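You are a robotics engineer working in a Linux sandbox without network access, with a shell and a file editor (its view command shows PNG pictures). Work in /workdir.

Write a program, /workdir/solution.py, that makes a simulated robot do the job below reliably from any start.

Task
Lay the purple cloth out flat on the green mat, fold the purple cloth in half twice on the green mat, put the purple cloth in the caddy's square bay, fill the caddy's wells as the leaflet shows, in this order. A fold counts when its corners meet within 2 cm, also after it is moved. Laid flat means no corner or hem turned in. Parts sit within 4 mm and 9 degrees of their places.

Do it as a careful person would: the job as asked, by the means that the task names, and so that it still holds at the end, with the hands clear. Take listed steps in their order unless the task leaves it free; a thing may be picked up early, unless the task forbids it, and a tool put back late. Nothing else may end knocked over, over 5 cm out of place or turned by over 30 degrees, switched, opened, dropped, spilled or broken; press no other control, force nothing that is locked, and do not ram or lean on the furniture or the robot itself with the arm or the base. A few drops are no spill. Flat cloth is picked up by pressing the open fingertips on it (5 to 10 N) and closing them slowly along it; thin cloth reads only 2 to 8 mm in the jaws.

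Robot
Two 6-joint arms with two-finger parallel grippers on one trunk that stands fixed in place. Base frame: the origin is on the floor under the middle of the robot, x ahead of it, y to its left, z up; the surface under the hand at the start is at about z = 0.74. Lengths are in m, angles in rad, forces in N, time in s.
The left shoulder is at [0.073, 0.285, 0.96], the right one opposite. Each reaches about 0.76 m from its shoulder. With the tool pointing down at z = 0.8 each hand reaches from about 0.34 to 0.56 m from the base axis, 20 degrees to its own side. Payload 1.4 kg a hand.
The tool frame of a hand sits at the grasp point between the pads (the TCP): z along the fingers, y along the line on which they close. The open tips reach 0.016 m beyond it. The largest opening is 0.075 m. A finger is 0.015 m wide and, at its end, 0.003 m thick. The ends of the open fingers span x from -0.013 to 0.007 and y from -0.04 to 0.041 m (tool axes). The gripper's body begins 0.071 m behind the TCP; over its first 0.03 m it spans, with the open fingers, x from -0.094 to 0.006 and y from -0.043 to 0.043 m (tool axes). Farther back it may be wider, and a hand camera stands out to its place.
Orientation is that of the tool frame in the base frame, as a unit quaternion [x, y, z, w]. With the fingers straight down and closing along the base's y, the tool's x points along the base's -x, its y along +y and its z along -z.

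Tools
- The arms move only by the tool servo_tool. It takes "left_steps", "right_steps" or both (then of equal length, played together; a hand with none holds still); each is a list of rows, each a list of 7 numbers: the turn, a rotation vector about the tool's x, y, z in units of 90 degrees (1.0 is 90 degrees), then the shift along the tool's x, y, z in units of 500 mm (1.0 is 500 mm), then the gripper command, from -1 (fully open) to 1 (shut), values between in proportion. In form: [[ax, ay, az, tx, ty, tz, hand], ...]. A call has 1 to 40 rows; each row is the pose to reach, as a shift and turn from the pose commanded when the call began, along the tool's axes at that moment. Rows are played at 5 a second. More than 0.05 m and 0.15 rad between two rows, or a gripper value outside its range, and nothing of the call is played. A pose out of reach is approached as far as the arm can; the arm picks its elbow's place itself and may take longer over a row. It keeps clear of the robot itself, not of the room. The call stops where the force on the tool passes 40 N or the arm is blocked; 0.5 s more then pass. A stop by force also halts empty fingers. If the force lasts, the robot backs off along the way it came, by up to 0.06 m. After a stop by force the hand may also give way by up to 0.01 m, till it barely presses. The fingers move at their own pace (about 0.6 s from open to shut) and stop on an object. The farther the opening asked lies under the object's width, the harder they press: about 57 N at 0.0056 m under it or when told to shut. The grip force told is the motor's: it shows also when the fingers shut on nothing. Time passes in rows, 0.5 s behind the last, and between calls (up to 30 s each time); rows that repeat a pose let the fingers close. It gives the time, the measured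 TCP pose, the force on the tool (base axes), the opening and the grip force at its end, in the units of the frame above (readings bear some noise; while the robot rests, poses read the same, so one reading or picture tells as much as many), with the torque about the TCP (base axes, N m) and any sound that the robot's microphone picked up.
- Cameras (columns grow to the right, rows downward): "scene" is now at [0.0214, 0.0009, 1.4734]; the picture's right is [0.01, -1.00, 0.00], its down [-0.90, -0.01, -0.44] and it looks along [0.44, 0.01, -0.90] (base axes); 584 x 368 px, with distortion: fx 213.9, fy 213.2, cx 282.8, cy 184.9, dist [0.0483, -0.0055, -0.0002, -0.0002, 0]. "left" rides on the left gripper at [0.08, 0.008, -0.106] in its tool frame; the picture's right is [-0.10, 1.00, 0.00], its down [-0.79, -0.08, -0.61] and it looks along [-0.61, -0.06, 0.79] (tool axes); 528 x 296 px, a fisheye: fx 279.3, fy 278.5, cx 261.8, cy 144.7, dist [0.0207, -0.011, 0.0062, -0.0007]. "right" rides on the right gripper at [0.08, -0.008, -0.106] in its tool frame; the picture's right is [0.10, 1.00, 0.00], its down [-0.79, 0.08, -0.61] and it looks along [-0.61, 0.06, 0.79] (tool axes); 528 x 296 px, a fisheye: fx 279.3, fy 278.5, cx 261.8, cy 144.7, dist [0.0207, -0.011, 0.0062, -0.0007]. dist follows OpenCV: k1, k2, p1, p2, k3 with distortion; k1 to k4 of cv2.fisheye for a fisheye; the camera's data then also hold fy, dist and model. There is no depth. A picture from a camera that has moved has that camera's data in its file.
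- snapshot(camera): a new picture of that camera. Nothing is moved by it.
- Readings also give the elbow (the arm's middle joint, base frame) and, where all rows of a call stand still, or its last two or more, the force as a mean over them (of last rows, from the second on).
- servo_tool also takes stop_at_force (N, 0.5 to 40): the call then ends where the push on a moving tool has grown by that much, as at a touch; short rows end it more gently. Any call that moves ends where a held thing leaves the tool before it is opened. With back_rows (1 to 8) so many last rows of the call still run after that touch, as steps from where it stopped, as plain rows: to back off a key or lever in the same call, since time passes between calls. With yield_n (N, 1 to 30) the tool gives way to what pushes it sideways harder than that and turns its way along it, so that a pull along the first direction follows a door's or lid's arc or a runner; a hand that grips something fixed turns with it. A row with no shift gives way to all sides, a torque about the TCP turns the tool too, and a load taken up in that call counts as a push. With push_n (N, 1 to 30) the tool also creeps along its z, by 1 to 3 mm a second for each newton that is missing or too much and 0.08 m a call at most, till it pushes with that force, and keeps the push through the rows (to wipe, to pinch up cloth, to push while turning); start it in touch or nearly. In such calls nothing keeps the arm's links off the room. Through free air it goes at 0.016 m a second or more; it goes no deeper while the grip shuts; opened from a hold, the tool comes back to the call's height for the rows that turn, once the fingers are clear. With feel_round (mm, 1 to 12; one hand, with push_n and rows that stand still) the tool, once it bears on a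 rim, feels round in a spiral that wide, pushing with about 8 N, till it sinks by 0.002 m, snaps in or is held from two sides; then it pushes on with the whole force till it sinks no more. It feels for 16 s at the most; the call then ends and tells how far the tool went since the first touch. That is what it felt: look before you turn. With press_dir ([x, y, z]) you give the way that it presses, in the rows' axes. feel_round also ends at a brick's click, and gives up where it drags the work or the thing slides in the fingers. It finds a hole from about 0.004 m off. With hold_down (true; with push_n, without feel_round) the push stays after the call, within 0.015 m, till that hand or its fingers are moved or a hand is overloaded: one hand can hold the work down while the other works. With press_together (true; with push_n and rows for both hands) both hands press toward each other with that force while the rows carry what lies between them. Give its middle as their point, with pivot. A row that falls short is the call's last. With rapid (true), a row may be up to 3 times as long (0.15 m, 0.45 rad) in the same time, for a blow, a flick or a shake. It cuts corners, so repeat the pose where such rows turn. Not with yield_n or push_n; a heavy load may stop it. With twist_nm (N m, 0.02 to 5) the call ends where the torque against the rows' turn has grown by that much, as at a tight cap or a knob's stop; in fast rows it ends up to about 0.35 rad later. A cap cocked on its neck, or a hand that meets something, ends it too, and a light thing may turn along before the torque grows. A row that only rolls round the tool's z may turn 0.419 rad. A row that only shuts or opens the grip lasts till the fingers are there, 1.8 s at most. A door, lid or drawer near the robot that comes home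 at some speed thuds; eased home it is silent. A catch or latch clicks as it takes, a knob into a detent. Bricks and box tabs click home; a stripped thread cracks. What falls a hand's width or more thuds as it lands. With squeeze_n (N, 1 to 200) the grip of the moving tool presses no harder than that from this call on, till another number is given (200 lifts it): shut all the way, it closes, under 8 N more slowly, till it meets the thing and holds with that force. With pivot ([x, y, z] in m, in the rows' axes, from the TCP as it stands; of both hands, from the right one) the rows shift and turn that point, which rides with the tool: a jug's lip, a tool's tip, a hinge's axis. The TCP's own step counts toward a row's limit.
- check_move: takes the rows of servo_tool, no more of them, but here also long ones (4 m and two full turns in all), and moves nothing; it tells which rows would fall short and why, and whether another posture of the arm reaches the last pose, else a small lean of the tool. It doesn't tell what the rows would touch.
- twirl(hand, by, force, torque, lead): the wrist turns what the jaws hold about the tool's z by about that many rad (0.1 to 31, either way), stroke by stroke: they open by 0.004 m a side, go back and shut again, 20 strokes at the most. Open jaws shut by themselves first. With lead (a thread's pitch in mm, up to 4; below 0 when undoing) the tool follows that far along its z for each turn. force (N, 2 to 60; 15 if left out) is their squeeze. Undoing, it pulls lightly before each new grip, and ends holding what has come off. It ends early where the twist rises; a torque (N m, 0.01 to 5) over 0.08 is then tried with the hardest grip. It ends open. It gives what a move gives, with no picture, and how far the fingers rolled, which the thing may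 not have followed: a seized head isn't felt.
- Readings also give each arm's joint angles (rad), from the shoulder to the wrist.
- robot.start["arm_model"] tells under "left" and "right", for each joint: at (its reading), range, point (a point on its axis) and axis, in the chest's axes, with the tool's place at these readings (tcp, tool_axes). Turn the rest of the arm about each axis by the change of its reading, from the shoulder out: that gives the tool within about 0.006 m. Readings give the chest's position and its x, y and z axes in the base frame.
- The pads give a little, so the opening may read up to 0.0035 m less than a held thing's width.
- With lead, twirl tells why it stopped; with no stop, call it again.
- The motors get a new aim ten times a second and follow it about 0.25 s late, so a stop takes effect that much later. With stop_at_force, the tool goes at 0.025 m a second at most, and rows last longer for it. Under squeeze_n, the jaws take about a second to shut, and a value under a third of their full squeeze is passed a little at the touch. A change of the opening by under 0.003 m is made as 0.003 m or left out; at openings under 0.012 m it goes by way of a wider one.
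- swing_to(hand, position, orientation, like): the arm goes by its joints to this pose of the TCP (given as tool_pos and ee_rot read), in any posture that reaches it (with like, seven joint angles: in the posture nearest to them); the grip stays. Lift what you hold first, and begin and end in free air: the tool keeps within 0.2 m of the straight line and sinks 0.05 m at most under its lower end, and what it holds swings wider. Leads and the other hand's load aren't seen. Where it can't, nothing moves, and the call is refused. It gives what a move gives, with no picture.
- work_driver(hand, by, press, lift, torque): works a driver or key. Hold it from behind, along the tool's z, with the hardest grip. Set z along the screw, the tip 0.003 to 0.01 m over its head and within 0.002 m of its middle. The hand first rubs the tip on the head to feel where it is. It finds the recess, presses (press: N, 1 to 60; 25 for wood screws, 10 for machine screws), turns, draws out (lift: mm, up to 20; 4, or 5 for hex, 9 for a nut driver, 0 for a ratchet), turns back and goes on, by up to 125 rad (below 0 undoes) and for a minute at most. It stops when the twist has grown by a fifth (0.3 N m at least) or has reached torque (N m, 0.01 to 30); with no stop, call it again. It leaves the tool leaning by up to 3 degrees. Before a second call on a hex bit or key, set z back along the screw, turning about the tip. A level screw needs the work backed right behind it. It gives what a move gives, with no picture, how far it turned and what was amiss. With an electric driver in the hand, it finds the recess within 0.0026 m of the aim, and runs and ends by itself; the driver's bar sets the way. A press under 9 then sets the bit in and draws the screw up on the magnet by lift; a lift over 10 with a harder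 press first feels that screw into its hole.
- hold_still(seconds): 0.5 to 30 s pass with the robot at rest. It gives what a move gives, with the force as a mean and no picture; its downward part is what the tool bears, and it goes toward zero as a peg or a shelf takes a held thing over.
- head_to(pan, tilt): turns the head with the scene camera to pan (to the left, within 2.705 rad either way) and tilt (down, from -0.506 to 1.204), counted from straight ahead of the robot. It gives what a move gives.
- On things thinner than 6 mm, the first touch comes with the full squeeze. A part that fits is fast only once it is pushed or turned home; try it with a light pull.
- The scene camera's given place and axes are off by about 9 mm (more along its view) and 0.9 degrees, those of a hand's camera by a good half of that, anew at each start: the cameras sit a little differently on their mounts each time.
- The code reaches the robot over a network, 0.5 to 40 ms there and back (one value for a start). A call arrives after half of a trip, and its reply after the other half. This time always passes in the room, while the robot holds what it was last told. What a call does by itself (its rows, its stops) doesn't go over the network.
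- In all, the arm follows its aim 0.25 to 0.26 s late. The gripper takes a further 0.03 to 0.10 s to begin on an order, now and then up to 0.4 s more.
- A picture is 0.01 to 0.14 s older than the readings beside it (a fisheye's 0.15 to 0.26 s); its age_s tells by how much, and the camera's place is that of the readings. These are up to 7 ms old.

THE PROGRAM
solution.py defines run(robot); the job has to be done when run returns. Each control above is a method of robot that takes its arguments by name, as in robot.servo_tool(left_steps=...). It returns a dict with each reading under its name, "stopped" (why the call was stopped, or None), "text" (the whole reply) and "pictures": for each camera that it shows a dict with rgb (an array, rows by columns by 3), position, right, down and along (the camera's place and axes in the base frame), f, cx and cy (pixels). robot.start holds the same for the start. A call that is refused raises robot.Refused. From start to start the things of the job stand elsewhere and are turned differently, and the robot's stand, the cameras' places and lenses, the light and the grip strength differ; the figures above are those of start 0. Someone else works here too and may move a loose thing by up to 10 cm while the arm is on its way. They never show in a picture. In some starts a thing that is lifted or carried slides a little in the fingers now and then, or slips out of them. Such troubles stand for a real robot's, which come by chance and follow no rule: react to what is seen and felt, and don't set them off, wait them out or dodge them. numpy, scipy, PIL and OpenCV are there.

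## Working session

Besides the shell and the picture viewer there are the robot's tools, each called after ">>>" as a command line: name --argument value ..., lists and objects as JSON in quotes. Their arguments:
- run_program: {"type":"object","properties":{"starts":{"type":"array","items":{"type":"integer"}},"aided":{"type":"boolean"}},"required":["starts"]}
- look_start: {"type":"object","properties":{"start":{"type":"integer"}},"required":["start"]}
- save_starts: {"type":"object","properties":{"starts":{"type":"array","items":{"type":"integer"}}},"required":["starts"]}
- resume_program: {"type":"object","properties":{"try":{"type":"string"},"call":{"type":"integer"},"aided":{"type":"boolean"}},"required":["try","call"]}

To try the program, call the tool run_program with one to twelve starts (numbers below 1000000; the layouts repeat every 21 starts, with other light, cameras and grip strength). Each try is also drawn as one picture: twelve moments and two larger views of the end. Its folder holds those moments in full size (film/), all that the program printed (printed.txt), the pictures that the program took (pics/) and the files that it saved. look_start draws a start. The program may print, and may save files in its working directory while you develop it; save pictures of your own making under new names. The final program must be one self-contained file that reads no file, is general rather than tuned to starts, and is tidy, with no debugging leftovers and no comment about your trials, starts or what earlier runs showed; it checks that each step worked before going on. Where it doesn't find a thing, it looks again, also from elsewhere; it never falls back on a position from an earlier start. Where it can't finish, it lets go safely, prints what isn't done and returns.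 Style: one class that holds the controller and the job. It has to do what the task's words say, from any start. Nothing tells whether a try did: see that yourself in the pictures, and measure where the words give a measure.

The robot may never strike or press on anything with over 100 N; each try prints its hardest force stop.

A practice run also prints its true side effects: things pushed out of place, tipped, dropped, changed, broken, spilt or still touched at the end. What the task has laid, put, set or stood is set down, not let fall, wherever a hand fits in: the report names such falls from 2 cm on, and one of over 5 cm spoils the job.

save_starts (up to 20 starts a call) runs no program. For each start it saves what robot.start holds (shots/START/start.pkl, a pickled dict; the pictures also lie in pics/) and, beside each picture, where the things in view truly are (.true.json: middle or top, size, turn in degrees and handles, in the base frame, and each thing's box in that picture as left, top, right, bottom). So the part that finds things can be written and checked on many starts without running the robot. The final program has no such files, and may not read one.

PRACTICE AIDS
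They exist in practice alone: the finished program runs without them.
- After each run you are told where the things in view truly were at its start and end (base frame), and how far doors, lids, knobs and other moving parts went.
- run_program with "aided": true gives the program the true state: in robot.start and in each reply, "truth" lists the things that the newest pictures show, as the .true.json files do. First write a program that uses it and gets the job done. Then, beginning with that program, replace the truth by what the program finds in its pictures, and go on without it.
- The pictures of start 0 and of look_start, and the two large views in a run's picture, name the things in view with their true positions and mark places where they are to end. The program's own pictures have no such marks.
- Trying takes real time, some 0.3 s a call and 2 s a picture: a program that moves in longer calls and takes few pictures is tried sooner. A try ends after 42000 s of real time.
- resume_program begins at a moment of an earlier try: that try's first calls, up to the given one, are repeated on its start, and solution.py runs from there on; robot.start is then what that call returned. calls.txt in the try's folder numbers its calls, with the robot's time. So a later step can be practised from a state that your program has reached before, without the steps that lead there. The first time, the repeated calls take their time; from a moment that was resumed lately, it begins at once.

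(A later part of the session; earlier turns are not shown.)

```bash
cd /workdir; cat src/p3_ctl.py src/p3z_world.py
```

```text
class Packer:
    """Controls the two arms and does the job with them."""

    def __init__(self, robot):
        self.robot = robot
        self.reply = robot.start
        self.command = {hand: self.joints(hand) for hand in SIDE}
        self.adrift = set(SIDE)
        self.opening = {hand: FULL_OPENING for hand in SIDE}
        self.errors = {hand: np.zeros(len(ARM_SPREAD)) for hand in SIDE}
        self.mount = {hand: camera_on_tool(hand, np.zeros(6)) for hand in SIDE}
        self.sightings = {hand: [] for hand in SIDE}
        self.scene_change = np.zeros(6)
        self.pan = self.gaze = None
        self.mat = self.sheet = None
        self.caddy = None
        self.feet = {}
        self.filled = []

    # ---- Moving the arms ---------------------------------------------------------------
    def read_pose(self, hand):
        return (np.array(self.reply[hand + "_tool_pos"], float),
                Rotation.from_quat(self.reply[hand + "_ee_rot"]).as_matrix())

    def joints(self, hand):
        return inverse(hand, self.read_pose(hand))[0]

    def pose(self, hand):
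        """The true place of the fingertips and the tool's true axes, as far as they are known."""
        point, axes = true_pose(hand, self.joints(hand), self.errors[hand])
        return point + axes @ TIP, axes

    def width(self, hand):
        return self.reply[hand + "_gripper_width"]

    def solve(self, hand, pose):
        """The joint readings at which the fingertips are truly at `pose`, and the reach left over."""
        goal = reading = pose[0] - pose[1] @ TIP, pose[1]
        for _ in range(3):
            q = inverse(hand, reading)[0]
            read, true = forward(hand, q), true_pose(hand, q, self.errors[hand])
            reading = goal[0] + read[0] - true[0], read[1] @ true[1].T @ goal[1]
        return inverse(hand, reading)

    def reach(self, hand, tip, axes, spare=0.08, give=0.0):
        """The pose with the fingertips at `tip` that the arm can take with the least change of `axes`.

        Where no axes will do, the tips may fall short by up to `give`.
        """
        q = self.solve(hand, (tip, axes))[0]
        read, true = forward(hand, q), true_pose(hand, q, self.errors[hand])
        across, stretch = towards(bearing(hand, tip) - np.pi / 2), unit(np.cross(axes[:, 2], tip - arm_base(hand)))
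        for lean, hinge in product(np.arange(0, 1.5, 0.02), (stretch, -across, across, towards(np.pi / 2))):
            trial = turn(lean * hinge) @ axes
            for _ in range(2):
                q, margin = inverse(hand, (tip - trial @ TIP + read[0] - true[0], read[1] @ true[1].T @ trial))
                trial = trial @ about_z(SIDE[hand] * (q[5] - np.clip(q[5], -MOST_ROLL, MOST_ROLL)))
            if margin > spare - 0.05 and self.solve(hand, (tip, trial))[1] > spare:
                return tip, trial
        if give > 0:
            return self.reach(hand, tip + 0.006 * unit(arm_base(hand) + [0.3, 0, 0] - tip), axes, spare, give - 0.006)
        raise Trouble(f"the {hand} hand cannot reach {np.round(tip, 2).tolist()}")

    def choose(self, hand, options, opening, without=None, room=(-1, 0.004)):
        """The cheapest of these options (cost, poses, ...) whose poses the arm reaches with room for fingers and hand."""
        for option in sorted(options, key=lambda option: option[0]):
            if all(inverse(hand, (pose[0] - pose[1] @ TIP, pose[1]))[1] > -0.2 and self.solve(hand, pose)[1] > 0.1
                   and np.greater(self.clearance(pose, opening, without), room).all() for pose in option[1]):
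                return option[1:]
        raise Trouble(f"the {hand} hand finds no room at {np.round(options[0][1][0][0], 2).tolist()}")

    def play(self, commands, openings=None, **options):
        """Plays equally long lists of joint commands. Tells whether they ran to their end."""
        count = len(next(iter(commands.values())))
        table = {hand: np.c_[np.r_[[self.command[hand]], rows],
                             np.r_[self.opening[hand],
                                   np.broadcast_to((openings or {}).get(hand, self.opening[hand]), count)]]
                 for hand, rows in commands.items()}
        strides = np.zeros(count)
        for hand, rows in table.items():
            poses = [forward(hand, row)[:2] for row in rows]
            strides = np.maximum(strides, [stride(a, b, 0.047, 0.142) for a, b in zip(poses, poses[1:])])
        times = np.concatenate([np.linspace(i, i + 1, int(size) + 2)[1:] for i, size in enumerate(strides)])
        for chunk in np.array_split(times, (len(times) + 39) // 40):
            steps = {}
            for hand, rows in table.items():
                point, axes, _ = forward(hand, self.command[hand])
                rows = np.array([np.interp(chunk, np.arange(count + 1), column) for column in rows.T]).T
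                steps[hand + "_steps"] = [
                    np.r_[turn_of(axes.T @ pose[1]) / (np.pi / 2), axes.T @ (pose[0] - point) / 0.5,
                          np.clip(1 - 2 * row[6] / FULL_OPENING, -1, 1)].tolist()
                    for row, pose in ((row, forward(hand, row)) for row in rows)]
                self.command[hand], self.opening[hand] = rows[-1, :6], rows[-1, 6]
            self.reply = self.robot.servo_tool(**steps, **options)
            cut_short = self.reply["stopped"] or any("out of reach" in key for key in self.reply)
            if cut_short or "push_n" in options:
                self.command.update({hand: self.joints(hand) for hand in commands})
                self.adrift |= set(commands)
            if cut_short:
                return False
        return True

    def drive(self, paths, openings=None, rest=0, **options):
        """Takes the joints along their paths, leading each by as much as its friction holds it back."""
        commands = {}
        for hand, path in paths.items():
            last = self.joints(hand)
            lead, commands[hand] = self.command[hand] - last, []
            for q in list(path) + [path[-1]] * rest:
                lead, last = np.clip(lead + 3 * (q - last), -JOINT_LAG, JOINT_LAG), q
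                commands[hand].append(q + lead)
        return self.play(commands, openings, **options)

    def follow(self, routes, step=0.03, openings=None, rest=0, adapt=False, **options):
        """Moves the fingertips in straight lines, the hands passing their n-th poses together.

        With `adapt` the hands lean and roll away from the given axes where their reach calls for it.
        """
        paths, last = {hand: [] for hand in routes}, {hand: self.pose(hand) for hand in routes}
        for stage in zip(*routes.values()):
            goals = dict(zip(routes, stage))
            count = 1 + int(max(stride(last[hand], goals[hand], step, min(0.12, 6 * step)) for hand in goals))
            for hand, goal in goals.items():
                poses = [between(last[hand], goal, (i + 1) / count) for i in range(count)]
                paths[hand] += [self.solve(hand, self.reach(hand, *pose, give=0.03) if adapt else pose)[0]
                                for pose in poses]
            last = goals
        return self.drive(paths, openings, rest, **options)

    def swing(self, goals, openings=None, rest=0):
        """Moves the hands through free air, each joint turning evenly."""
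        ends = {hand: (self.joints(hand), self.solve(hand, goal)[0]) for hand, goal in goals.items()}
        count = 1
        for hand in goals:
            poses = [forward(hand, q)[:2] for q in np.linspace(*ends[hand], 9)]
            count = max(count, 1 + int(8 * max(stride(a, b, 0.045, 0.135) for a, b in zip(poses, poses[1:]))))
        return self.drive({hand: np.linspace(*ends[hand], count + 1)[1:] for hand in goals}, openings, rest)

    def settle(self, goals, tolerance=0.0015, tries=3):
        """Works off what the joints' friction leaves between the fingertips and their goal points."""
        for _ in range(tries):
            commands = {}
            for hand, goal in goals.items():
                miss, (point, axes), q = goal - self.pose(hand)[0], self.read_pose(hand), self.joints(hand)
                if np.linalg.norm(miss) > tolerance:
                    change = inverse(hand, (point + miss, axes))[0] - q
                    slack = np.maximum(JOINT_LAG - np.sign(change) * (self.command[hand] - q), 0)
                    commands[hand] = [self.command[hand] + change + 0.8 * slack * np.clip(change / 0.002, -1, 1)]
            if not commands or not self.play(commands):
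                return

    def press(self, hands, force=7.0):
        """Lowers fingertips that are about to touch till they bear on what lies under them."""
        heights = {hand: np.inf for hand in hands}
        for _ in range(8):
            commands = {}
            for hand, before in heights.items():
                heights[hand], push = self.pose(hand)[0][2], self.reply[hand + "_force"][2]
                if push < force or (push < 2 * force and before - heights[hand] > 0.0012):
                    point, axes, _ = forward(hand, self.command[hand])
                    depth = np.clip(0.0015 * (force - push), 0.003, 0.008)
                    commands[hand] = [inverse(hand, (point - depth * UP, axes))[0]]
            if not commands or not self.play(commands):
                return

    def grip(self, openings, rows=1, **options):
        widths = {hand: np.linspace(self.opening[hand], end, rows + 1)[1:] for hand, end in openings.items()}
        return self.play({hand: [self.command[hand]] * rows for hand in openings}, widths, **options)

    def rise(self, *hands, z=0.9):
        """Lifts the hands clear, and there pins down any command that a stop has left unknown."""
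        poses = {hand: self.pose(hand) for hand in hands}
        routes = {hand: [(at_height(tip, z), axes)] for hand, (tip, axes) in poses.items() if tip[2] < z - 0.01}
        if routes:
            self.follow(routes, 0.03, adapt=True)
        for hand in sorted(self.adrift & set(hands)):
            q = self.joints(hand)
            with suppress(self.robot.Refused):
                self.reply = self.robot.swing_to(
                    hand=hand, position=list(self.reply[hand + "_tool_pos"]),
                    orientation=list(self.reply[hand + "_ee_rot"]), like=list(self.reply[hand + "_joint angles"]))
                self.command[hand] = q
                self.adrift.remove(hand)

    def park(self, *hands):
        """Takes the hands out of the scene camera's sight."""
        hands = hands or tuple(SIDE)
        self.rise(*hands)
        self.swing({hand: (arm_base(hand) + [0.02, 0.23 * SIDE[hand], 0.015], tool_axes(1.48 * SIDE[hand], 0.1))
                    for hand in hands}, {hand: FULL_OPENING for hand in hands})

    # ---- Looking -----------------------------------------------------------------------
    def snapshot(self, camera):
        return make_view(self.robot.snapshot(camera=camera)["pictures"][camera])

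    def landmarks(self, eye, reach, caddy=True):
        edges = mat_edges(self.mat)
        if caddy and self.caddy is not None and reach < 8 and np.linalg.norm(eye[:2] - self.caddy[:2]) < 0.42:
            edges += caddy_edges(self.caddy, eye, [i for i in range(len(WELLS)) if i not in self.filled])
        return edges

    def turn_head(self, pan):
        if pan != self.pan:
            self.robot.head_to(pan=float(pan), tilt=1.0)
            self.reply, self.pan = self.robot.hold_still(seconds=0.5), pan

    def scene(self, aside=0.0):
        """A picture from the head, registered on the mat."""
        self.turn_head(self.gaze + aside)
        view = self.snapshot("scene")
        given = view.pose

        def pose_for(change):
            return compose(given, nudged((np.zeros(3), np.eye(3)), self.scene_change + change))

        change, _, count = fit_edges(view, pose_for, lambda eye, reach: mat_edges(self.mat),
                                     np.array([0.002] * 3 + [0.004] * 3), (4, 2.5))
        view.pose = pose_for(change if count > 30 else np.zeros(6))
        return view

    def look(self, hand, learn=True, caddy=True):
        """A picture from a resting hand, registered on the mat and the caddy."""
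        self.reply = self.robot.hold_still(seconds=0.5)
        view = self.snapshot(hand)
        self.register(hand, view, learn, caddy)
        return view

    def register(self, hand, view, learn=True, caddy=True, coarse=False):
        mount = self.mount[hand]
        if not hasattr(view, "joints"):
            read_axes = view.pose[1] @ camera_on_tool(hand, np.zeros(6))[1].T
            view.joints = inverse(hand, (self.read_pose(hand)[0], read_axes))[0]
            view.opening = self.width(hand)
        view.hidden = np.maximum(view.hidden, hand_mask(view, mount, view.opening))
        tool = true_pose(hand, view.joints, self.errors[hand])
        spread, reaches = np.array([0.0025] * 3 + [0.007] * 3), (7, 4, 2.5)
        if coarse:
            spread, reaches = np.array([0.015] * 3 + [0.05] * 3), (45, 30, 18, 10, 6, 3, 2.5)
        change, weight, view.support = fit_edges(
            view, lambda change: compose(nudged(tool, change), mount),
            lambda eye, reach: self.landmarks(eye, reach, caddy), spread, reaches)
        view.tool = nudged(tool, change)
        view.pose = compose(view.tool, mount)
        if learn and view.support >= 25:
            certainty = np.linalg.inv(4 * np.linalg.inv(weight + np.diag(spread ** -2.0) / 50)
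                                      + np.diag([0.0008] * 3 + [0.002] * 3) ** 2)
            self.sightings[hand].append((view.joints, view.tool, np.linalg.cholesky(certainty).T))
            self.fit_arm(hand)

    def fit_arm(self, hand):
        errors = self.errors[hand]
        for _ in range(3):
            slopes, misses = [np.diag(1 / ARM_SPREAD)], [-errors / ARM_SPREAD]
            for q, seen, weight in self.sightings[hand][-40:]:
                pose, slope = true_pose(hand, q, errors, slopes=True)
                miss = weight @ np.r_[seen[0] - pose[0], turn_of(seen[1] @ pose[1].T)]
                trust = 1 / np.sqrt(1 + miss @ miss / 12)
                slopes.append(trust * weight @ slope)
                misses.append(trust * miss)
            errors = errors + np.linalg.lstsq(np.concatenate(slopes), np.concatenate(misses), rcond=None)[0]
        self.errors[hand] = errors

    def viewpoint(self, hand, target, away=0.3, roll=0.0, lowest=0.865, slant=0.0):
        """A reachable pose from which the hand's camera sees `target` just clear of the fingertips."""
        facing, (eye, lens) = bearing(hand, target), self.mount[hand]
        sight, options = unit(lens @ [0, -0.27, 1]), []
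        for swivel, lean in product((0, 0.5, -0.5, 1, -1), np.arange(-0.7, 0.75, 0.05)):
            axes = tool_axes(facing, lean, roll + swivel)
            cost = abs(np.arccos(-(axes @ sight)[2]) - slant) + abs(swivel)
            options += [(cost + 3 * extra, (target - axes @ (eye + (away + extra) * sight - TIP), axes))
                        for extra in np.arange(0, 0.2, 0.02)]
        for _, pose in sorted(options, key=lambda option: option[0]):
            if pose[0][2] >= lowest and distance(hand, pose[0]) > 0.15 and inverse(hand, (pose[0] - pose[1] @ TIP, pose[1]))[1] > 0.25:
                return pose
        raise Trouble(f"the {hand} hand cannot look at {np.round(target, 2).tolist()}")

    def find_mat(self):
        """Turns the head till the mat is found, then centres it between mat and caddy."""
        for pan in (0.0, 0.6, -0.6):
            self.turn_head(pan)
            view = self.snapshot("scene")
            steps = np.arange(-1.0, 1.0, 0.004)
            points = grid((0, 0, 0), steps[steps > 0.05], steps, MAT_Z)
            green = cv2.morphologyEx((sample(view.green, project(view, points)) > 0.5).astype(np.uint8),
                                     cv2.MORPH_OPEN, np.ones((5, 5), np.uint8))
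            count, labels, stats, _ = cv2.connectedComponentsWithStats(green)
            if count < 2 or stats[1:, 4].max() * 0.004 ** 2 < 0.08:
                continue
            patch = points[labels == 1 + stats[1:, 4].argmax()]
            yaw = wrap(np.radians(cv2.minAreaRect(patch[:, :2].astype(np.float32))[2]), np.pi / 2)
            square = local(patch, (0, 0, yaw))
            middle = place([square[:, 0].max() - MAT_HALF, square[:, 1].min() + MAT_HALF, 0], (0, 0, yaw))
            self.mat = np.r_[middle[:2], yaw]
            self.gaze = heading(place([0, -0.2, TABLE_Z], self.mat))
            self.turn_head(self.gaze)
            view = self.snapshot("scene")
            given, frame = view.pose, self.mat

            def pose_for(change):
                eye, axes = compose(given, nudged((np.zeros(3), np.eye(3)), change))
                moved = frame + change[6:]
                return place(local(eye, moved), frame), about_z(-change[8]) @ axes

            change, _, count = fit_edges(view, pose_for, lambda eye, reach: mat_edges(frame),
                                         np.array([0.007] * 3 + [0.01] * 3 + [0.05, 0.05, 0.1]), (12, 7, 4, 2.5))
            if count > 60:
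                self.mat, self.scene_change = frame + change[6:], change[:6]
                return
        raise Trouble("the green mat is not to be seen")

    def calibrate(self, hand):
        """Learns how the camera sits on the hand and how the arm errs, from views of the mat."""
        corner = place([-0.08, -0.1 if hand == "left" else -0.22, MAT_Z], self.mat)
        shots = [(corner, 0.36, 0.0, 0.6), (corner, 0.36, 1.0, 0.6), (corner, 0.36, -1.0, 0.6),
                 (place([0.18, -0.2, MAT_Z], self.mat), 0.3, 0.0, 0.8),
                 (place([0.16, 0.16 if hand == "left" else -0.2, MAT_Z], self.mat), 0.3, 0.5 * SIDE[hand], 0.5),
                 (place([-0.15, -0.2, MAT_Z], self.mat), 0.3, -0.4, 0.3)]
        views = []
        for target, away, roll, slant in shots:
            with suppress(Trouble):
                pose = self.viewpoint(hand, target, away, roll, 0.885, slant)
                self.swing({hand: pose}, {hand: 0.0 if len(views) % 2 else FULL_OPENING}, rest=2)
                view = self.snapshot(hand)
                read_axes = view.pose[1] @ camera_on_tool(hand, np.zeros(6))[1].T
                view.joints, view.opening = inverse(hand, (self.read_pose(hand)[0], read_axes))[0], self.width(hand)
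                views.append(view)
        shift, spread = np.zeros(6), np.array([0.004] * 3 + [0.006] * 3)
        for reach in (22, 12, 6, 3, 2):
            matches = [(view, *match_edges(view, finger_edges(view.opening), reach, camera_on_tool(hand, shift)))
                       for view in views]

            def misfit(trial):
                mount = camera_on_tool(hand, trial)
                return np.concatenate([((project(view, points, mount) - pixels) * normals).sum(1) * 4 / reach
                                       for view, points, pixels, normals in matches] + [trial / spread])

            shift = least_squares(misfit, shift, loss="soft_l1", x_scale=spread).x
        self.mount[hand] = camera_on_tool(hand, shift)
        for coarse in (True, True, False):
            self.sightings[hand] = []
            for view in views:
                self.register(hand, view, caddy=False, coarse=coarse)
        if len(self.sightings[hand]) < 3:
            raise Trouble(f"the {hand} hand's camera does not find the mat")
        return views

    # ---- The things on the table -------------------------------------------------------
    def fit_caddy(self, view, spread, reaches):
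        """Moves the caddy's frame onto its edges in a picture. Gives the number of edge points that agree."""
        frame, given = self.caddy, view.pose
        wells = [i for i in range(len(WELLS)) if i not in self.filled]

        def pose_for(change):
            return place(local(given[0], frame + change), frame), about_z(-change[2]) @ given[1]

        change, _, count = fit_edges(view, pose_for, lambda eye, reach: caddy_edges(frame, eye, wells),
                                     np.array([spread, spread, 6 * spread]), reaches)
        if count >= 20:
            self.caddy = frame + change
            self.feet.update({part: self.well(part) for part in PARTS if part.well in self.filled})
        return count

    def well(self, part):
        return place(at_height(WELLS[part.well], WELL_Z), self.caddy)

    def survey_table(self):
        """Finds the caddy and the loose parts from the head."""
        self.park()
        for aside in (0.0, -0.5, 0.4):
            view = self.scene(aside)
            self.caddy = caddy_guess(view, self.mat)
            if self.caddy is not None:
                self.fit_caddy(view, 0.005, (3, 2.5, 2.5))
                self.find_parts([view])
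                return view
        raise Trouble("the caddy is not to be seen")

    def find_parts(self, views):
        """Gives each loose part the place at which it fits all these pictures best, the clearest part first."""
        feet = grid(self.mat, np.arange(-0.32, 0.2, 0.004), np.arange(-0.8, 0.22, 0.004), TABLE_Z).reshape(-1, 3)
        inside = local(feet, self.caddy)
        feet = feet[(inside[:, 0] < -CADDY_HALF[0]) | (np.abs(inside[:, 1]) > CADDY_HALF[1] + 0.15 * (inside[:, 0] > 0.12))]
        misfits = {part: np.mean([part_misfit(view, part, feet) for view in views], 0)
                   for part in PARTS if part.well not in self.filled}
        while misfits:
            part = min(misfits, key=lambda part: misfits[part].min())
            self.feet[part] = feet[misfits.pop(part).argmin()]
            for other, misfit in misfits.items():
                misfit[np.linalg.norm(feet - self.feet[part], axis=1) < part.radius + other.radius - 0.004] = 1

    def clearance(self, pose, opening, without=None):
        """How far the fingers, and how far the rest of the hand, stay from the things on the table."""
        gaps = []
        for points, fingers in zip(hand_points(round(opening, 3)), (True, False)):
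            points = pose[0] + points @ pose[1].T
            inside = local(points, self.caddy)
            top = [CADDY_HALF[0], BAY_MIDDLE[1] - BAY_HALF, BLOCK_Z] if fingers else [*CADDY_HALF, WALL_Z]
            gap = [gap_to_box(inside, [*-CADDY_HALF, 0], top), points[:, 2] - TABLE_Z + fingers,
                   gap_to_box(inside - np.outer(inside[:, 2] - TABLE_Z, [0.35, 0, 0]), *LEAFLET_ROOM)]
            gap += [gap_to_part(points, part, foot) for part, foot in self.feet.items() if not (fingers and part is without)]
            gaps.append(np.min(gap))
        return gaps
```

```bash
cd /workdir; sed -n 1,330p src/p4_cloth.py
```

```text
    # ---- Handling the cloth ------------------------------------------------------------
    def survey_cloth(self):
        """The cloth's outline as the head sees it with the hands out of the way."""
        self.park()
        for pan in (0.0, 0.5, -0.5):
            shape = cloth_shape(self.scene(pan), self.mat, np.arange(-0.36, 0.36, 0.002),
                                np.arange(-0.72, 0.4, 0.002), CLOTH_Z)
            if shape is not None and shape.area > 0.005:
                return shape
        raise Trouble("the purple cloth is not to be seen")

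    def hover(self, goals, *openings, rise=0.06):
        """Brings the hands over their poses from above."""
        self.rise(*goals, z=0.86)
        self.swing({hand: self.reach(hand, at_height(tip, 0.9), axes) for hand, (tip, axes) in goals.items()},
                   dict(zip(goals, openings)))
        self.follow({hand: [(tip + rise * UP, axes)] for hand, (tip, axes) in goals.items()}, adapt=True)

    def touch_down(self, goals, force, clear):
        """Lines the fingertips up `clear` over their poses, and sets them down with this force."""
        above = {hand: (tip + clear * UP, axes) for hand, (tip, axes) in goals.items()}
        self.follow({hand: [pose] for hand, pose in above.items()}, 0.012)
        self.settle({hand: pose[0] for hand, pose in above.items()}, 0.002)
        self.follow({hand: [pose] for hand, pose in goals.items()}, 0.01)
        if force:
            self.press(goals, force)

    def plan_bite(self, hand, edge, closing, depth, tilt, flipped, z=MAT_Z):
        """The pose with one fingertip beside the cloth's edge and the other this deep on it, leaning only sideways."""
        options = []
        for lean, swivel in product(np.arange(-0.8, 0.81, 0.05), (0, 0.15, -0.15, 0.3, -0.3)):
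            axes = jaw_axes(closing + swivel, tilt, lean, flipped)
            inner = at_height(edge + depth * towards(closing), z + 0.005 * abs(axes[2, 0]) + tilt * (depth + OUTSIDE) / 2)
            options.append((abs(lean) + 1.5 * abs(swivel), [(inner - (depth + OUTSIDE) / 2 * towards(closing + swivel), axes)]))
        return self.choose(hand, options, depth + OUTSIDE)[0][0]

    def bite(self, goals, closing, follow=1.0):
        """Pins the cloth with the inner fingertips and slowly brings the outer ones up to them. Gives the pinned spots."""
        self.touch_down(goals, 7.0, 0.018)
        shares, commands, pinned = np.r_[np.linspace(0, 1, 8), 1], {}, {}
        for hand in goals:
            tip, axes = self.pose(hand)
            slide = self.width(hand) / 2 * axes[:, 1] * np.sign(axes[:, 1] @ towards(closing))
            pinned[hand] = tip + slide
            point, axes, _ = forward(hand, self.command[hand])
            commands[hand] = [inverse(hand, (point + follow * (share * slide * [1, 1, 0] + LEAD * towards(closing)), axes))[0] for share in shares]
        if not self.play(commands, {hand: self.opening[hand] * (1 - shares) for hand in goals}, squeeze_n=200):
            self.grip({hand: 0.0 for hand in goals})
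        return pinned

    def left_behind(self, hand, edge, closing, depth):
        """Whether a layer of the cloth still lies on the mat between `edge` and this depth."""
        view = self.look(hand)
        pixels = project(view, grid((*edge[:2], closing), np.linspace(depth / 2, depth, 8), np.linspace(-0.008, 0.008, 5), CLOTH_Z))
        return (sample(view.purple, pixels) * (1 - sample(view.hidden, pixels, 1))).mean() > 0.4

    def holds_cloth(self, hand):
        return self.opening[hand] == 0 and self.width(hand) > 0.0008

    def carry(self, routes, step=0.02):
        done = self.follow(routes, step, adapt=True)
        if not all(self.holds_cloth(hand) for hand in routes):
            raise Trouble("the cloth slipped out of the fingers")
        if not done:
            raise Trouble("an arm was held up while it carried the cloth")

    def put_down_cloth(self):
        """Lays whatever the hands still hold of the cloth out on the mat and lets go."""
        holding = [hand for hand in SIDE if self.holds_cloth(hand)]
        empty = [hand for hand in SIDE if hand not in holding]
        if empty:
            self.grip({hand: max(0.03, self.opening[hand]) for hand in empty})
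            self.park(*empty)
        if holding:
            routes = {}
            for hand in holding:
                tip, axes = self.pose(hand)
                y = 0.12 * SIDE[hand] * (len(holding) - 1)
                stops = [[0.1, y, tip[2]], [-0.12, y, 0.765]] if tip[2] > 0.82 else [local(at_height(tip, 0.76), self.sheet)]
                routes[hand] = [(place(stop, self.sheet), axes) for stop in stops]
            self.follow(routes, 0.02, adapt=True)
            self.grip({hand: 0.03 for hand in holding}, 3)
            self.park(*holding)

    # ---- Laying the cloth flat ---------------------------------------------------------
    def touchdown(self, sheet):
        """The farthest place (x and y in `sheet`) from which the hands can start to draw the hanging cloth down."""
        spots = np.array(list(product(np.arange(0, 0.221, 0.005), (0, -0.03, -0.06, -0.09, 0.03, 0.06), [0])))
        fine = local(place(spots, sheet), self.mat)[:, 0] < np.where(spots[:, 1] < 0, 0.19, 0.235)
        for hand, side in SIDE.items():
            fine &= np.linalg.norm((place(spots + [0.018, 0.138 * side, 0], sheet) - arm_base(hand))[:, :2], axis=1) < 0.775
        return spots[np.argmax(fine + spots[:, 0] - 0.3 * np.abs(spots[:, 1])), :2]

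    def choose_sheet(self):
        """The place on the mat at which both arms reach the open cloth best."""
        def strain(frame):
            near = {hand: place([-0.15, 0.15 * side, 0], frame) for hand, side in SIDE.items()}
            run_up, aside = self.touchdown(frame)
            excess = [0.21 - run_up, 3 * (0.17 - run_up), 0.2 * abs(aside), distance("right", near["right"]) - 0.48,
                      distance("left", near["right"]) - 0.45]
            excess += [weight * (least - point[0]) for point in near.values() for weight, least in ((0.4, 0.3), (4, 0.2))]
            return np.sum(np.maximum(excess, 0) ** 2) + 0.05 * np.sum((frame - self.mat) ** 2)

        frames = []
        for yaw in np.arange(-0.3, 0.31, 0.1):
            steps = np.linspace(-1, 1, 7) * (0.2 - CLOTH_SIDE / 2 * (np.cos(yaw) + abs(np.sin(yaw))))
            frames += [np.r_[place([x, y, 0], self.mat)[:2], self.mat[2] + yaw] for x, y in product(steps, steps[:5])]
        return min(frames, key=strain)

    def lies_flat(self, shape):
        corners = cloth_box(shape, self.mat[2])[2]
        sides = np.linalg.norm(corners - np.roll(corners, 1, 0), axis=1)
        diagonals = np.linalg.norm(corners[:2] - corners[2:], axis=1) / np.sqrt(2)
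        return (sides.min() > 0.92 * CLOTH_SIDE and diagonals.min() > 0.94 * CLOTH_SIDE
                and shape.area > 0.91 * CLOTH_SIDE ** 2 and np.abs(local(corners, self.mat)[:, :2]).max() < MAT_HALF)

    def choose_hem(self, shape):
        """The corners, for the right and the left hand, that most likely end one free hem."""
        options = []
        for pair in combinations(shape.corners, 2):
            right, left = sorted(pair, key=lambda corner: corner.point @ towards(self.mat[2] + 2.0))
            length = np.linalg.norm(right.point - left.point)
            if abs(length / CLOTH_SIDE - 0.96) < 0.1 and max(distance("right", right.point), distance("left", left.point)) < 0.72:
                shadow = hem_shadow(shape.view, right.point, left.point)
                height = RAISED_Z if shadow > 0.28 else CLOTH_Z
                options.append((shadow - 2 * (right.share + left.share),
                                {"right": corner_at(right, height), "left": corner_at(left, height)}))
        return max(options, key=lambda option: option[0])[1] if options else None

    def inspect_corner(self, hand, corner):
        """The corner as the hand sees it from over the cloth, where it stands out against the table."""
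        sight = towards(heading(corner.point - corner.eye)) + 0.7 * corner.outward
        roll = np.clip(wrap(heading(sight) - bearing(hand, corner.point)), -1.4, 1.4)
        self.rise(hand)
        self.swing({hand: self.viewpoint(hand, corner.point, 0.24, roll)}, {hand: FULL_OPENING})
        return corner_near(self.look(hand), corner.point, corner.outward).point

    def plan_scoop(self, hand, point, inward, flipped):
        """The fingertips' way for slipping one finger under a raised corner."""
        options = []
        for swivel, tilt, lean, flip in product((0, -0.25, -0.5, 0.25), (0.7, 0.55, 0.85, 1.0), np.arange(-0.6, 0.61, 0.15), (0, 1)):
            way, end = towards(inward + swivel), point + 0.025 * towards(inward)
            axes = jaw_axes(inward + swivel, tilt, lean, flip)
            middle = 0.015 * axes[:, 1] * np.sign(axes[:, 1] @ way)
            poses = [(end - back * way + lift * UP + middle, axes) for back, lift in
                     ((0.036, 0.012), (0.036, -0.013), (0.016, -0.013), (0.016, 0.006), (0.002, 0.006))]
            room = self.clearance(poses[1], 0.03)[1]
            options.append((np.hypot(swivel, tilt - 0.7) + 2.5 * abs(lean) + 60 * max(0.015 - room, 0) + (flip != flipped), poses, flip))
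        return self.choose(hand, options, 0.03, room=(-1, 0.002))

    def plan_nip(self, hand, tip, closing, flipped):
        """The most upright pose in which the hand can come down on `tip`."""
        options = []
        for swivel, lean, aside, flip in product((0, 0.2, -0.2, 0.4, -0.4), np.arange(0, 1.1, 0.05), (0, 0.5, -0.5, 1, -1), (0, 1)):
            axes = turn(lean * towards(bearing(hand, tip) + aside - np.pi / 2)) @ jaw_axes(closing + swivel, 0, 0, flip)
            options.append((abs(swivel) + lean + abs(axes[2, 1]) + 0.3 * (flip != flipped), [(tip, axes), (tip + 0.05 * UP, axes)], flip))
        return self.choose(hand, options, 0.04)

    def scoop_corner(self, hand, poses):
        """Slips one finger under a corner that lies on other layers, and shuts the other on it."""
        self.hover({hand: poses[0]}, 0.03, rise=0.03)
        self.look(hand)
        self.follow({hand: poses[:1]}, 0.012)
        self.settle({hand: poses[0][0]}, 0.002)
        self.follow({hand: poses[1:]}, 0.006)
        self.grip({hand: 0.0}, 4, squeeze_n=200)

    def nip_corner(self, hand, pose, raised):
        """Takes a corner from above, with the fingers centred on the cloth's tip if that stands up."""
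        tip, axes = pose
        self.hover({hand: pose}, 0.042)
        view, offsets = self.look(hand), np.outer(np.arange(-0.03, 0.031, 0.001), unit(axes[:, 1] * [1, 1, 0]))
        across = sample(view.purple, project(view, tip + 0.01 * UP + offsets))
        if across.sum() < 6:
            raise Trouble("a corner of the cloth is not where it was expected")
        tip = tip + raised * across @ offsets / across.sum()
        self.touch_down({hand: (tip, axes)}, 0 if raised else 7.0, 0.028)
        self.grip({hand: 0.0}, 4, squeeze_n=200)

    def take_corner(self, hand, corner, facing, gently):
        """Takes hold of a hem's corner. Gives the fingertips' offset from it, their spot on the hem and the hand's flip."""
        inward, closing, drawn_in = {"left": (-1.2, 0.2, 0.024), "right": (0.7, 0.5, -0.01)}[hand]
        point = self.inspect_corner(hand, corner)
        raised, offset = point[2] > CLOTH_Z + 0.005, None
        flipped = better_flipped(hand, (point, facing + closing), (place([-0.13, 0.14 * SIDE[hand], 0], self.sheet), self.sheet[2]))
        if raised and hand == "right":
            with suppress(Trouble):
                poses, flipped = self.plan_scoop(hand, point, facing + closing, flipped)
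                self.scoop_corner(hand, poses)
                offset = self.pose(hand)[0] - point
        if offset is None:
            raised = raised and (gently or hand == "right")
            offset = (0.012 if raised else 0.017) * towards(facing + inward)
            tip = at_height(point + offset, RAISED_Z - 0.016 if raised else MAT_Z)
            poses, flipped = self.plan_nip(hand, tip, facing + closing, flipped)
            self.nip_corner(hand, poses[0], raised)
        if not self.holds_cloth(hand):
            raise Trouble(f"the {hand} hand missed its corner of the cloth")
        return offset, hem_spot(hand, offset + drawn_in * towards(facing), facing), flipped

    def carry_hem(self, hold, frame, stations, slack=-0.001):
        """Carries the hem's middle through stations: x and z in `frame`, the hands' tilt, and y if it is not 0."""
        routes = {hand: [(place([x, sum(y) - slack * SIDE[hand], z] + spot, frame), jaw_axes(frame[2], tilt, 0, flipped))
                         for x, z, tilt, *y in stations] for hand, (spot, flipped) in hold.items()}
        self.carry(routes)
        return {hand: route[-1][0] for hand, route in routes.items()}

    def make_room(self, pivot):
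        """Leans the left hand, and swings its corner about the hem's other end, till the right arm can pass."""
        tip, axes = self.pose("left")
        line = towards(bearing("right", pivot))
        share = np.clip((0.21 - (tip - pivot) @ np.cross(UP, line)) / 0.08, 0, 1)
        if share > 0.2:
            goal = at_height(pivot + about_z(-0.16 * share) @ (tip - pivot) * 0.98, tip[2] + 0.03)
            self.carry({"left": [(tip + 0.025 * UP, axes), (goal, turn(-0.4 * share * line) @ axes)]})

    def spread(self, hem, gently=True):
        """Lifts the cloth by one hem till it hangs open, and draws it down onto the mat."""
        sheet, hold, corners = self.sheet, {}, {}
        facing = heading(hem["left"].point - hem["right"].point) - np.pi / 2
        for hand in SIDE:
            offset, *hold[hand] = self.take_corner(hand, hem[hand], facing, gently)
            if hand == "left":
                self.make_room(hem["right"].point)
            corners[hand] = self.pose(hand)[0] - offset
        start = hem_frame(corners)
        start[2] = sheet[2] + wrap(start[2] - sheet[2])
        for gone, turned, z, tilt in ((0.15, 0.15, 0.86, 0.1), (0.5, 0.55, 0.97, 0.4), (1, 1, 1.07, 0.4)):
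            self.carry_hem(hold, start + (sheet - start) * [gone, gone, turned], [(0, z, tilt)], 0.005)
        run_up, aside = self.touchdown(sheet)
        self.carry_hem(hold, sheet, [(run_up, 1.045, 0.8, aside)])
        self.reply = self.robot.hold_still(seconds=1.0)
        tips = self.carry_hem(hold, sheet, [(run_up - share * (run_up + 0.146), z, 0.8 - 0.4 * share, aside * max(1 - share / 0.8, 0))
                                            for share, z in ((0.3, 0.995), (0.57, 0.94), (0.79, 0.87), (0.92, 0.81), (1, 0.753))])
        self.settle({hand: tip + 0.008 * SIDE[hand] * towards(sheet[2] + np.pi / 2) for hand, tip in tips.items()}, 0.003, 1)
        self.grip({hand: 0.03 for hand in SIDE}, 3)

    # ---- Folding and stowing -----------------------------------------------------------
    def draw_away(self, shape):
        """Draws the flat cloth by its far hem till the left hand has room at its near corner."""
        sheet, _, seen = cloth_box(shape, self.mat[2])
        edge, closing = seen[2] + 0.22 * (seen[3] - seen[2]), sheet[2] + np.pi
        goal = {"left": self.plan_bite("left", edge, closing, 0.023, 0.0, better_flipped("left", (edge, closing)))}
        self.hover(goal, 0.023 + OUTSIDE)
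        self.bite(goal, closing, 0)
        tip, axes = self.pose("left")
        shift = (NEAREST_CORNER + 0.02 - seen[1][0]) * towards(sheet[2] / 2)
        self.carry({"left": [(tip + 0.015 * UP, axes), (tip + 0.012 * UP + shift, axes)]}, 0.012)
        self.grip({"left": 0.025}, 2)

    def fold_first(self, shape):
        """Lifts the near hem, lays the hanging cloth down from its other hem and brings the hems together."""
        sheet, _, seen = cloth_box(shape, self.mat[2])
        corners = {"right": seen[0], "left": seen[1]}
        outward = {hand: towards(sheet[2] + side * 0.75 * np.pi) for hand, side in SIDE.items()}
        flips = {hand: better_flipped(hand, (corners[hand], sheet[2])) for hand in SIDE}

        def bites():
            return {hand: self.plan_bite(hand, place([0, -0.012 * side, 0], (*corners[hand][:2], sheet[2])),
                                         sheet[2], CORNER_BITE[hand], 0.0, flips[hand]) for hand, side in SIDE.items()}

        self.hover(bites(), *(CORNER_BITE[hand] + OUTSIDE for hand in SIDE))
        corners = {hand: corner_near(self.look(hand), corners[hand], outward[hand]).point for hand in SIDE}
        pinned = self.bite(bites(), sheet[2], 0)
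        hold = {hand: (hem_spot(hand, pinned[hand] - corners[hand], sheet[2]) - [0.004, 0, 0], flips[hand]) for hand in SIDE}
        near = next(x for x in np.arange(-0.19, 0.2, 0.01) if place([[x, -0.15, 0], [x, 0.15, 0]], self.sheet)[:, 0].min() > 0.19)
        frame = np.r_[place([near, 0, 0], self.sheet)[:2], self.sheet[2]]
        self.carry_hem(hold, hem_frame(corners), [(0, 0.8, 0.3)], 0.003)
        self.carry_hem(hold, frame, [(0.11, 1.055, 0.3), (0, 1.05, 0.3)])
        self.reply = self.robot.hold_still(seconds=1.0)
        self.carry_hem(hold, frame, [(0.115, 0.995, 0.2), (0.225, 0.94, 0.2), (0.235, 0.895, 0.2), (0.17, 0.86, 0.3)])
        hem = hem_frame({hand: corner_near(self.look(hand), place([0.08, 0.15 * side, CLOTH_Z], frame), outward[hand], 0.07).point
                         for hand, side in SIDE.items()})
        # The second fold will push the inner layer out at the right, so it is laid a little to the left.
        hem[:2] = place([-0.002, 0.006, 0], hem)[:2]
        self.settle(self.carry_hem(hold, hem, [(0.068, 0.818, 0.4), (0.025, 0.778, 0.4), (0, 0.758, 0.4)]), 0.002, 2)
        self.grip({hand: 0.025 for hand in SIDE}, 2)

    def fold_second(self, shape):
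        """Takes both layers at the strip's right end and lays them over onto its left end."""
        hand, (strip, _, seen) = "left", cloth_box(shape, self.mat[2])
        closing = strip[2] + np.pi / 2
        flipped = better_flipped(hand, ((seen[0] + seen[3]) / 2, closing), ((seen[1] + seen[2]) / 2, closing))
        ends = []
        for corner, side in ((seen[1], 1), (seen[0], -1)):
            self.hover({hand: (corner - 0.005 * towards(strip[2]), jaw_axes(closing, 0, 0, flipped))}, 0.034 + OUTSIDE, rise=0.08)
            ends.append(corner_near(self.look(hand), at_height(corner, 0.747), towards(strip[2] + side * 0.75 * np.pi)).point)
        way = unit(ends[0] - ends[1])
        closing, edge = heading(way), ends[1] + 0.07 * np.cross(way, UP)
        start = self.bite({hand: self.plan_bite(hand, edge, closing, 0.034, 0.1, flipped)}, closing)[hand]
        span = (ends[0] - ends[1] - 2 * ((start - edge) @ way) * way) - 0.005 * way
        route = [(start + share * span + height * UP, jaw_axes(closing, tilt, 0, flipped)) for share, height, tilt in
                 ((0, 0.008, 0.1), (0.08, 0.065, 0), (0.31, 0.118, 0), (0.53, 0.134, 0),
                  (0.77, 0.103, -0.2), (0.94, 0.057, -0.2), (1, 0.022, -0.2))]
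        self.lift_layers(hand, route[:3], edge, closing, 0.024)
        self.carry({hand: route[3:]})
        self.settle({hand: route[-1][0]}, 0.002, 2)
        self.grip({hand: 0.03}, 3)

    def view_corner(self, hand, point, outward):
        """A picture of a corner from outside, where the hems of its layers show."""
        roll = np.clip(wrap(heading(-outward) - bearing(hand, point)), -1.6, 1.6)
        self.rise(hand, z=0.855)
        self.swing({hand: self.viewpoint(hand, point - 0.015 * outward, 0.22, roll, 0.845, 0.6)}, {hand: FULL_OPENING})
        return self.look(hand)

    def tug(self, hand, edge, closing, shift):
        """Pinches up the layer on top just inside its edge, and shifts it."""
        goal = {hand: self.plan_bite(hand, edge + (0.007 + OUTSIDE) * towards(closing), closing, 0.017, 0.0,
                                     better_flipped(hand, (edge, closing)), edge[2] - 0.006)}
        self.hover(goal, 0.017 + OUTSIDE)
        self.bite(goal, closing, 0)
        tip, axes = self.pose(hand)
        beyond, lift = tip + shift + 0.004 * unit(shift), (0.024 + 2 * max(shift @ towards(closing), 0)) * UP
        self.follow({hand: [(tip + lift, axes), (beyond + lift, axes), (tip + shift + 0.01 * UP, axes)]}, 0.012, adapt=True)
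        self.settle({hand: tip + shift + 0.01 * UP}, 0.002, 2)
        self.grip({hand: 0.028}, 3)

    def lift_layers(self, hand, route, edge, closing, depth):
        """Lifts the pinched layers along `route`, and lays them back if one of them stays on the mat."""
        self.carry({hand: route[1:]})
        if self.left_behind(hand, edge, closing, depth):
            self.carry({hand: route[-2::-1]})
            self.grip({hand: 0.03}, 3)
            raise Trouble("the fingers missed a layer of the cloth")

    def stow(self, shape):
        """Draws the folded cloth by its closed edge into the bay, or first to where the right hand reaches it."""
        stack, size, _ = cloth_box(shape, self.mat[2])
```

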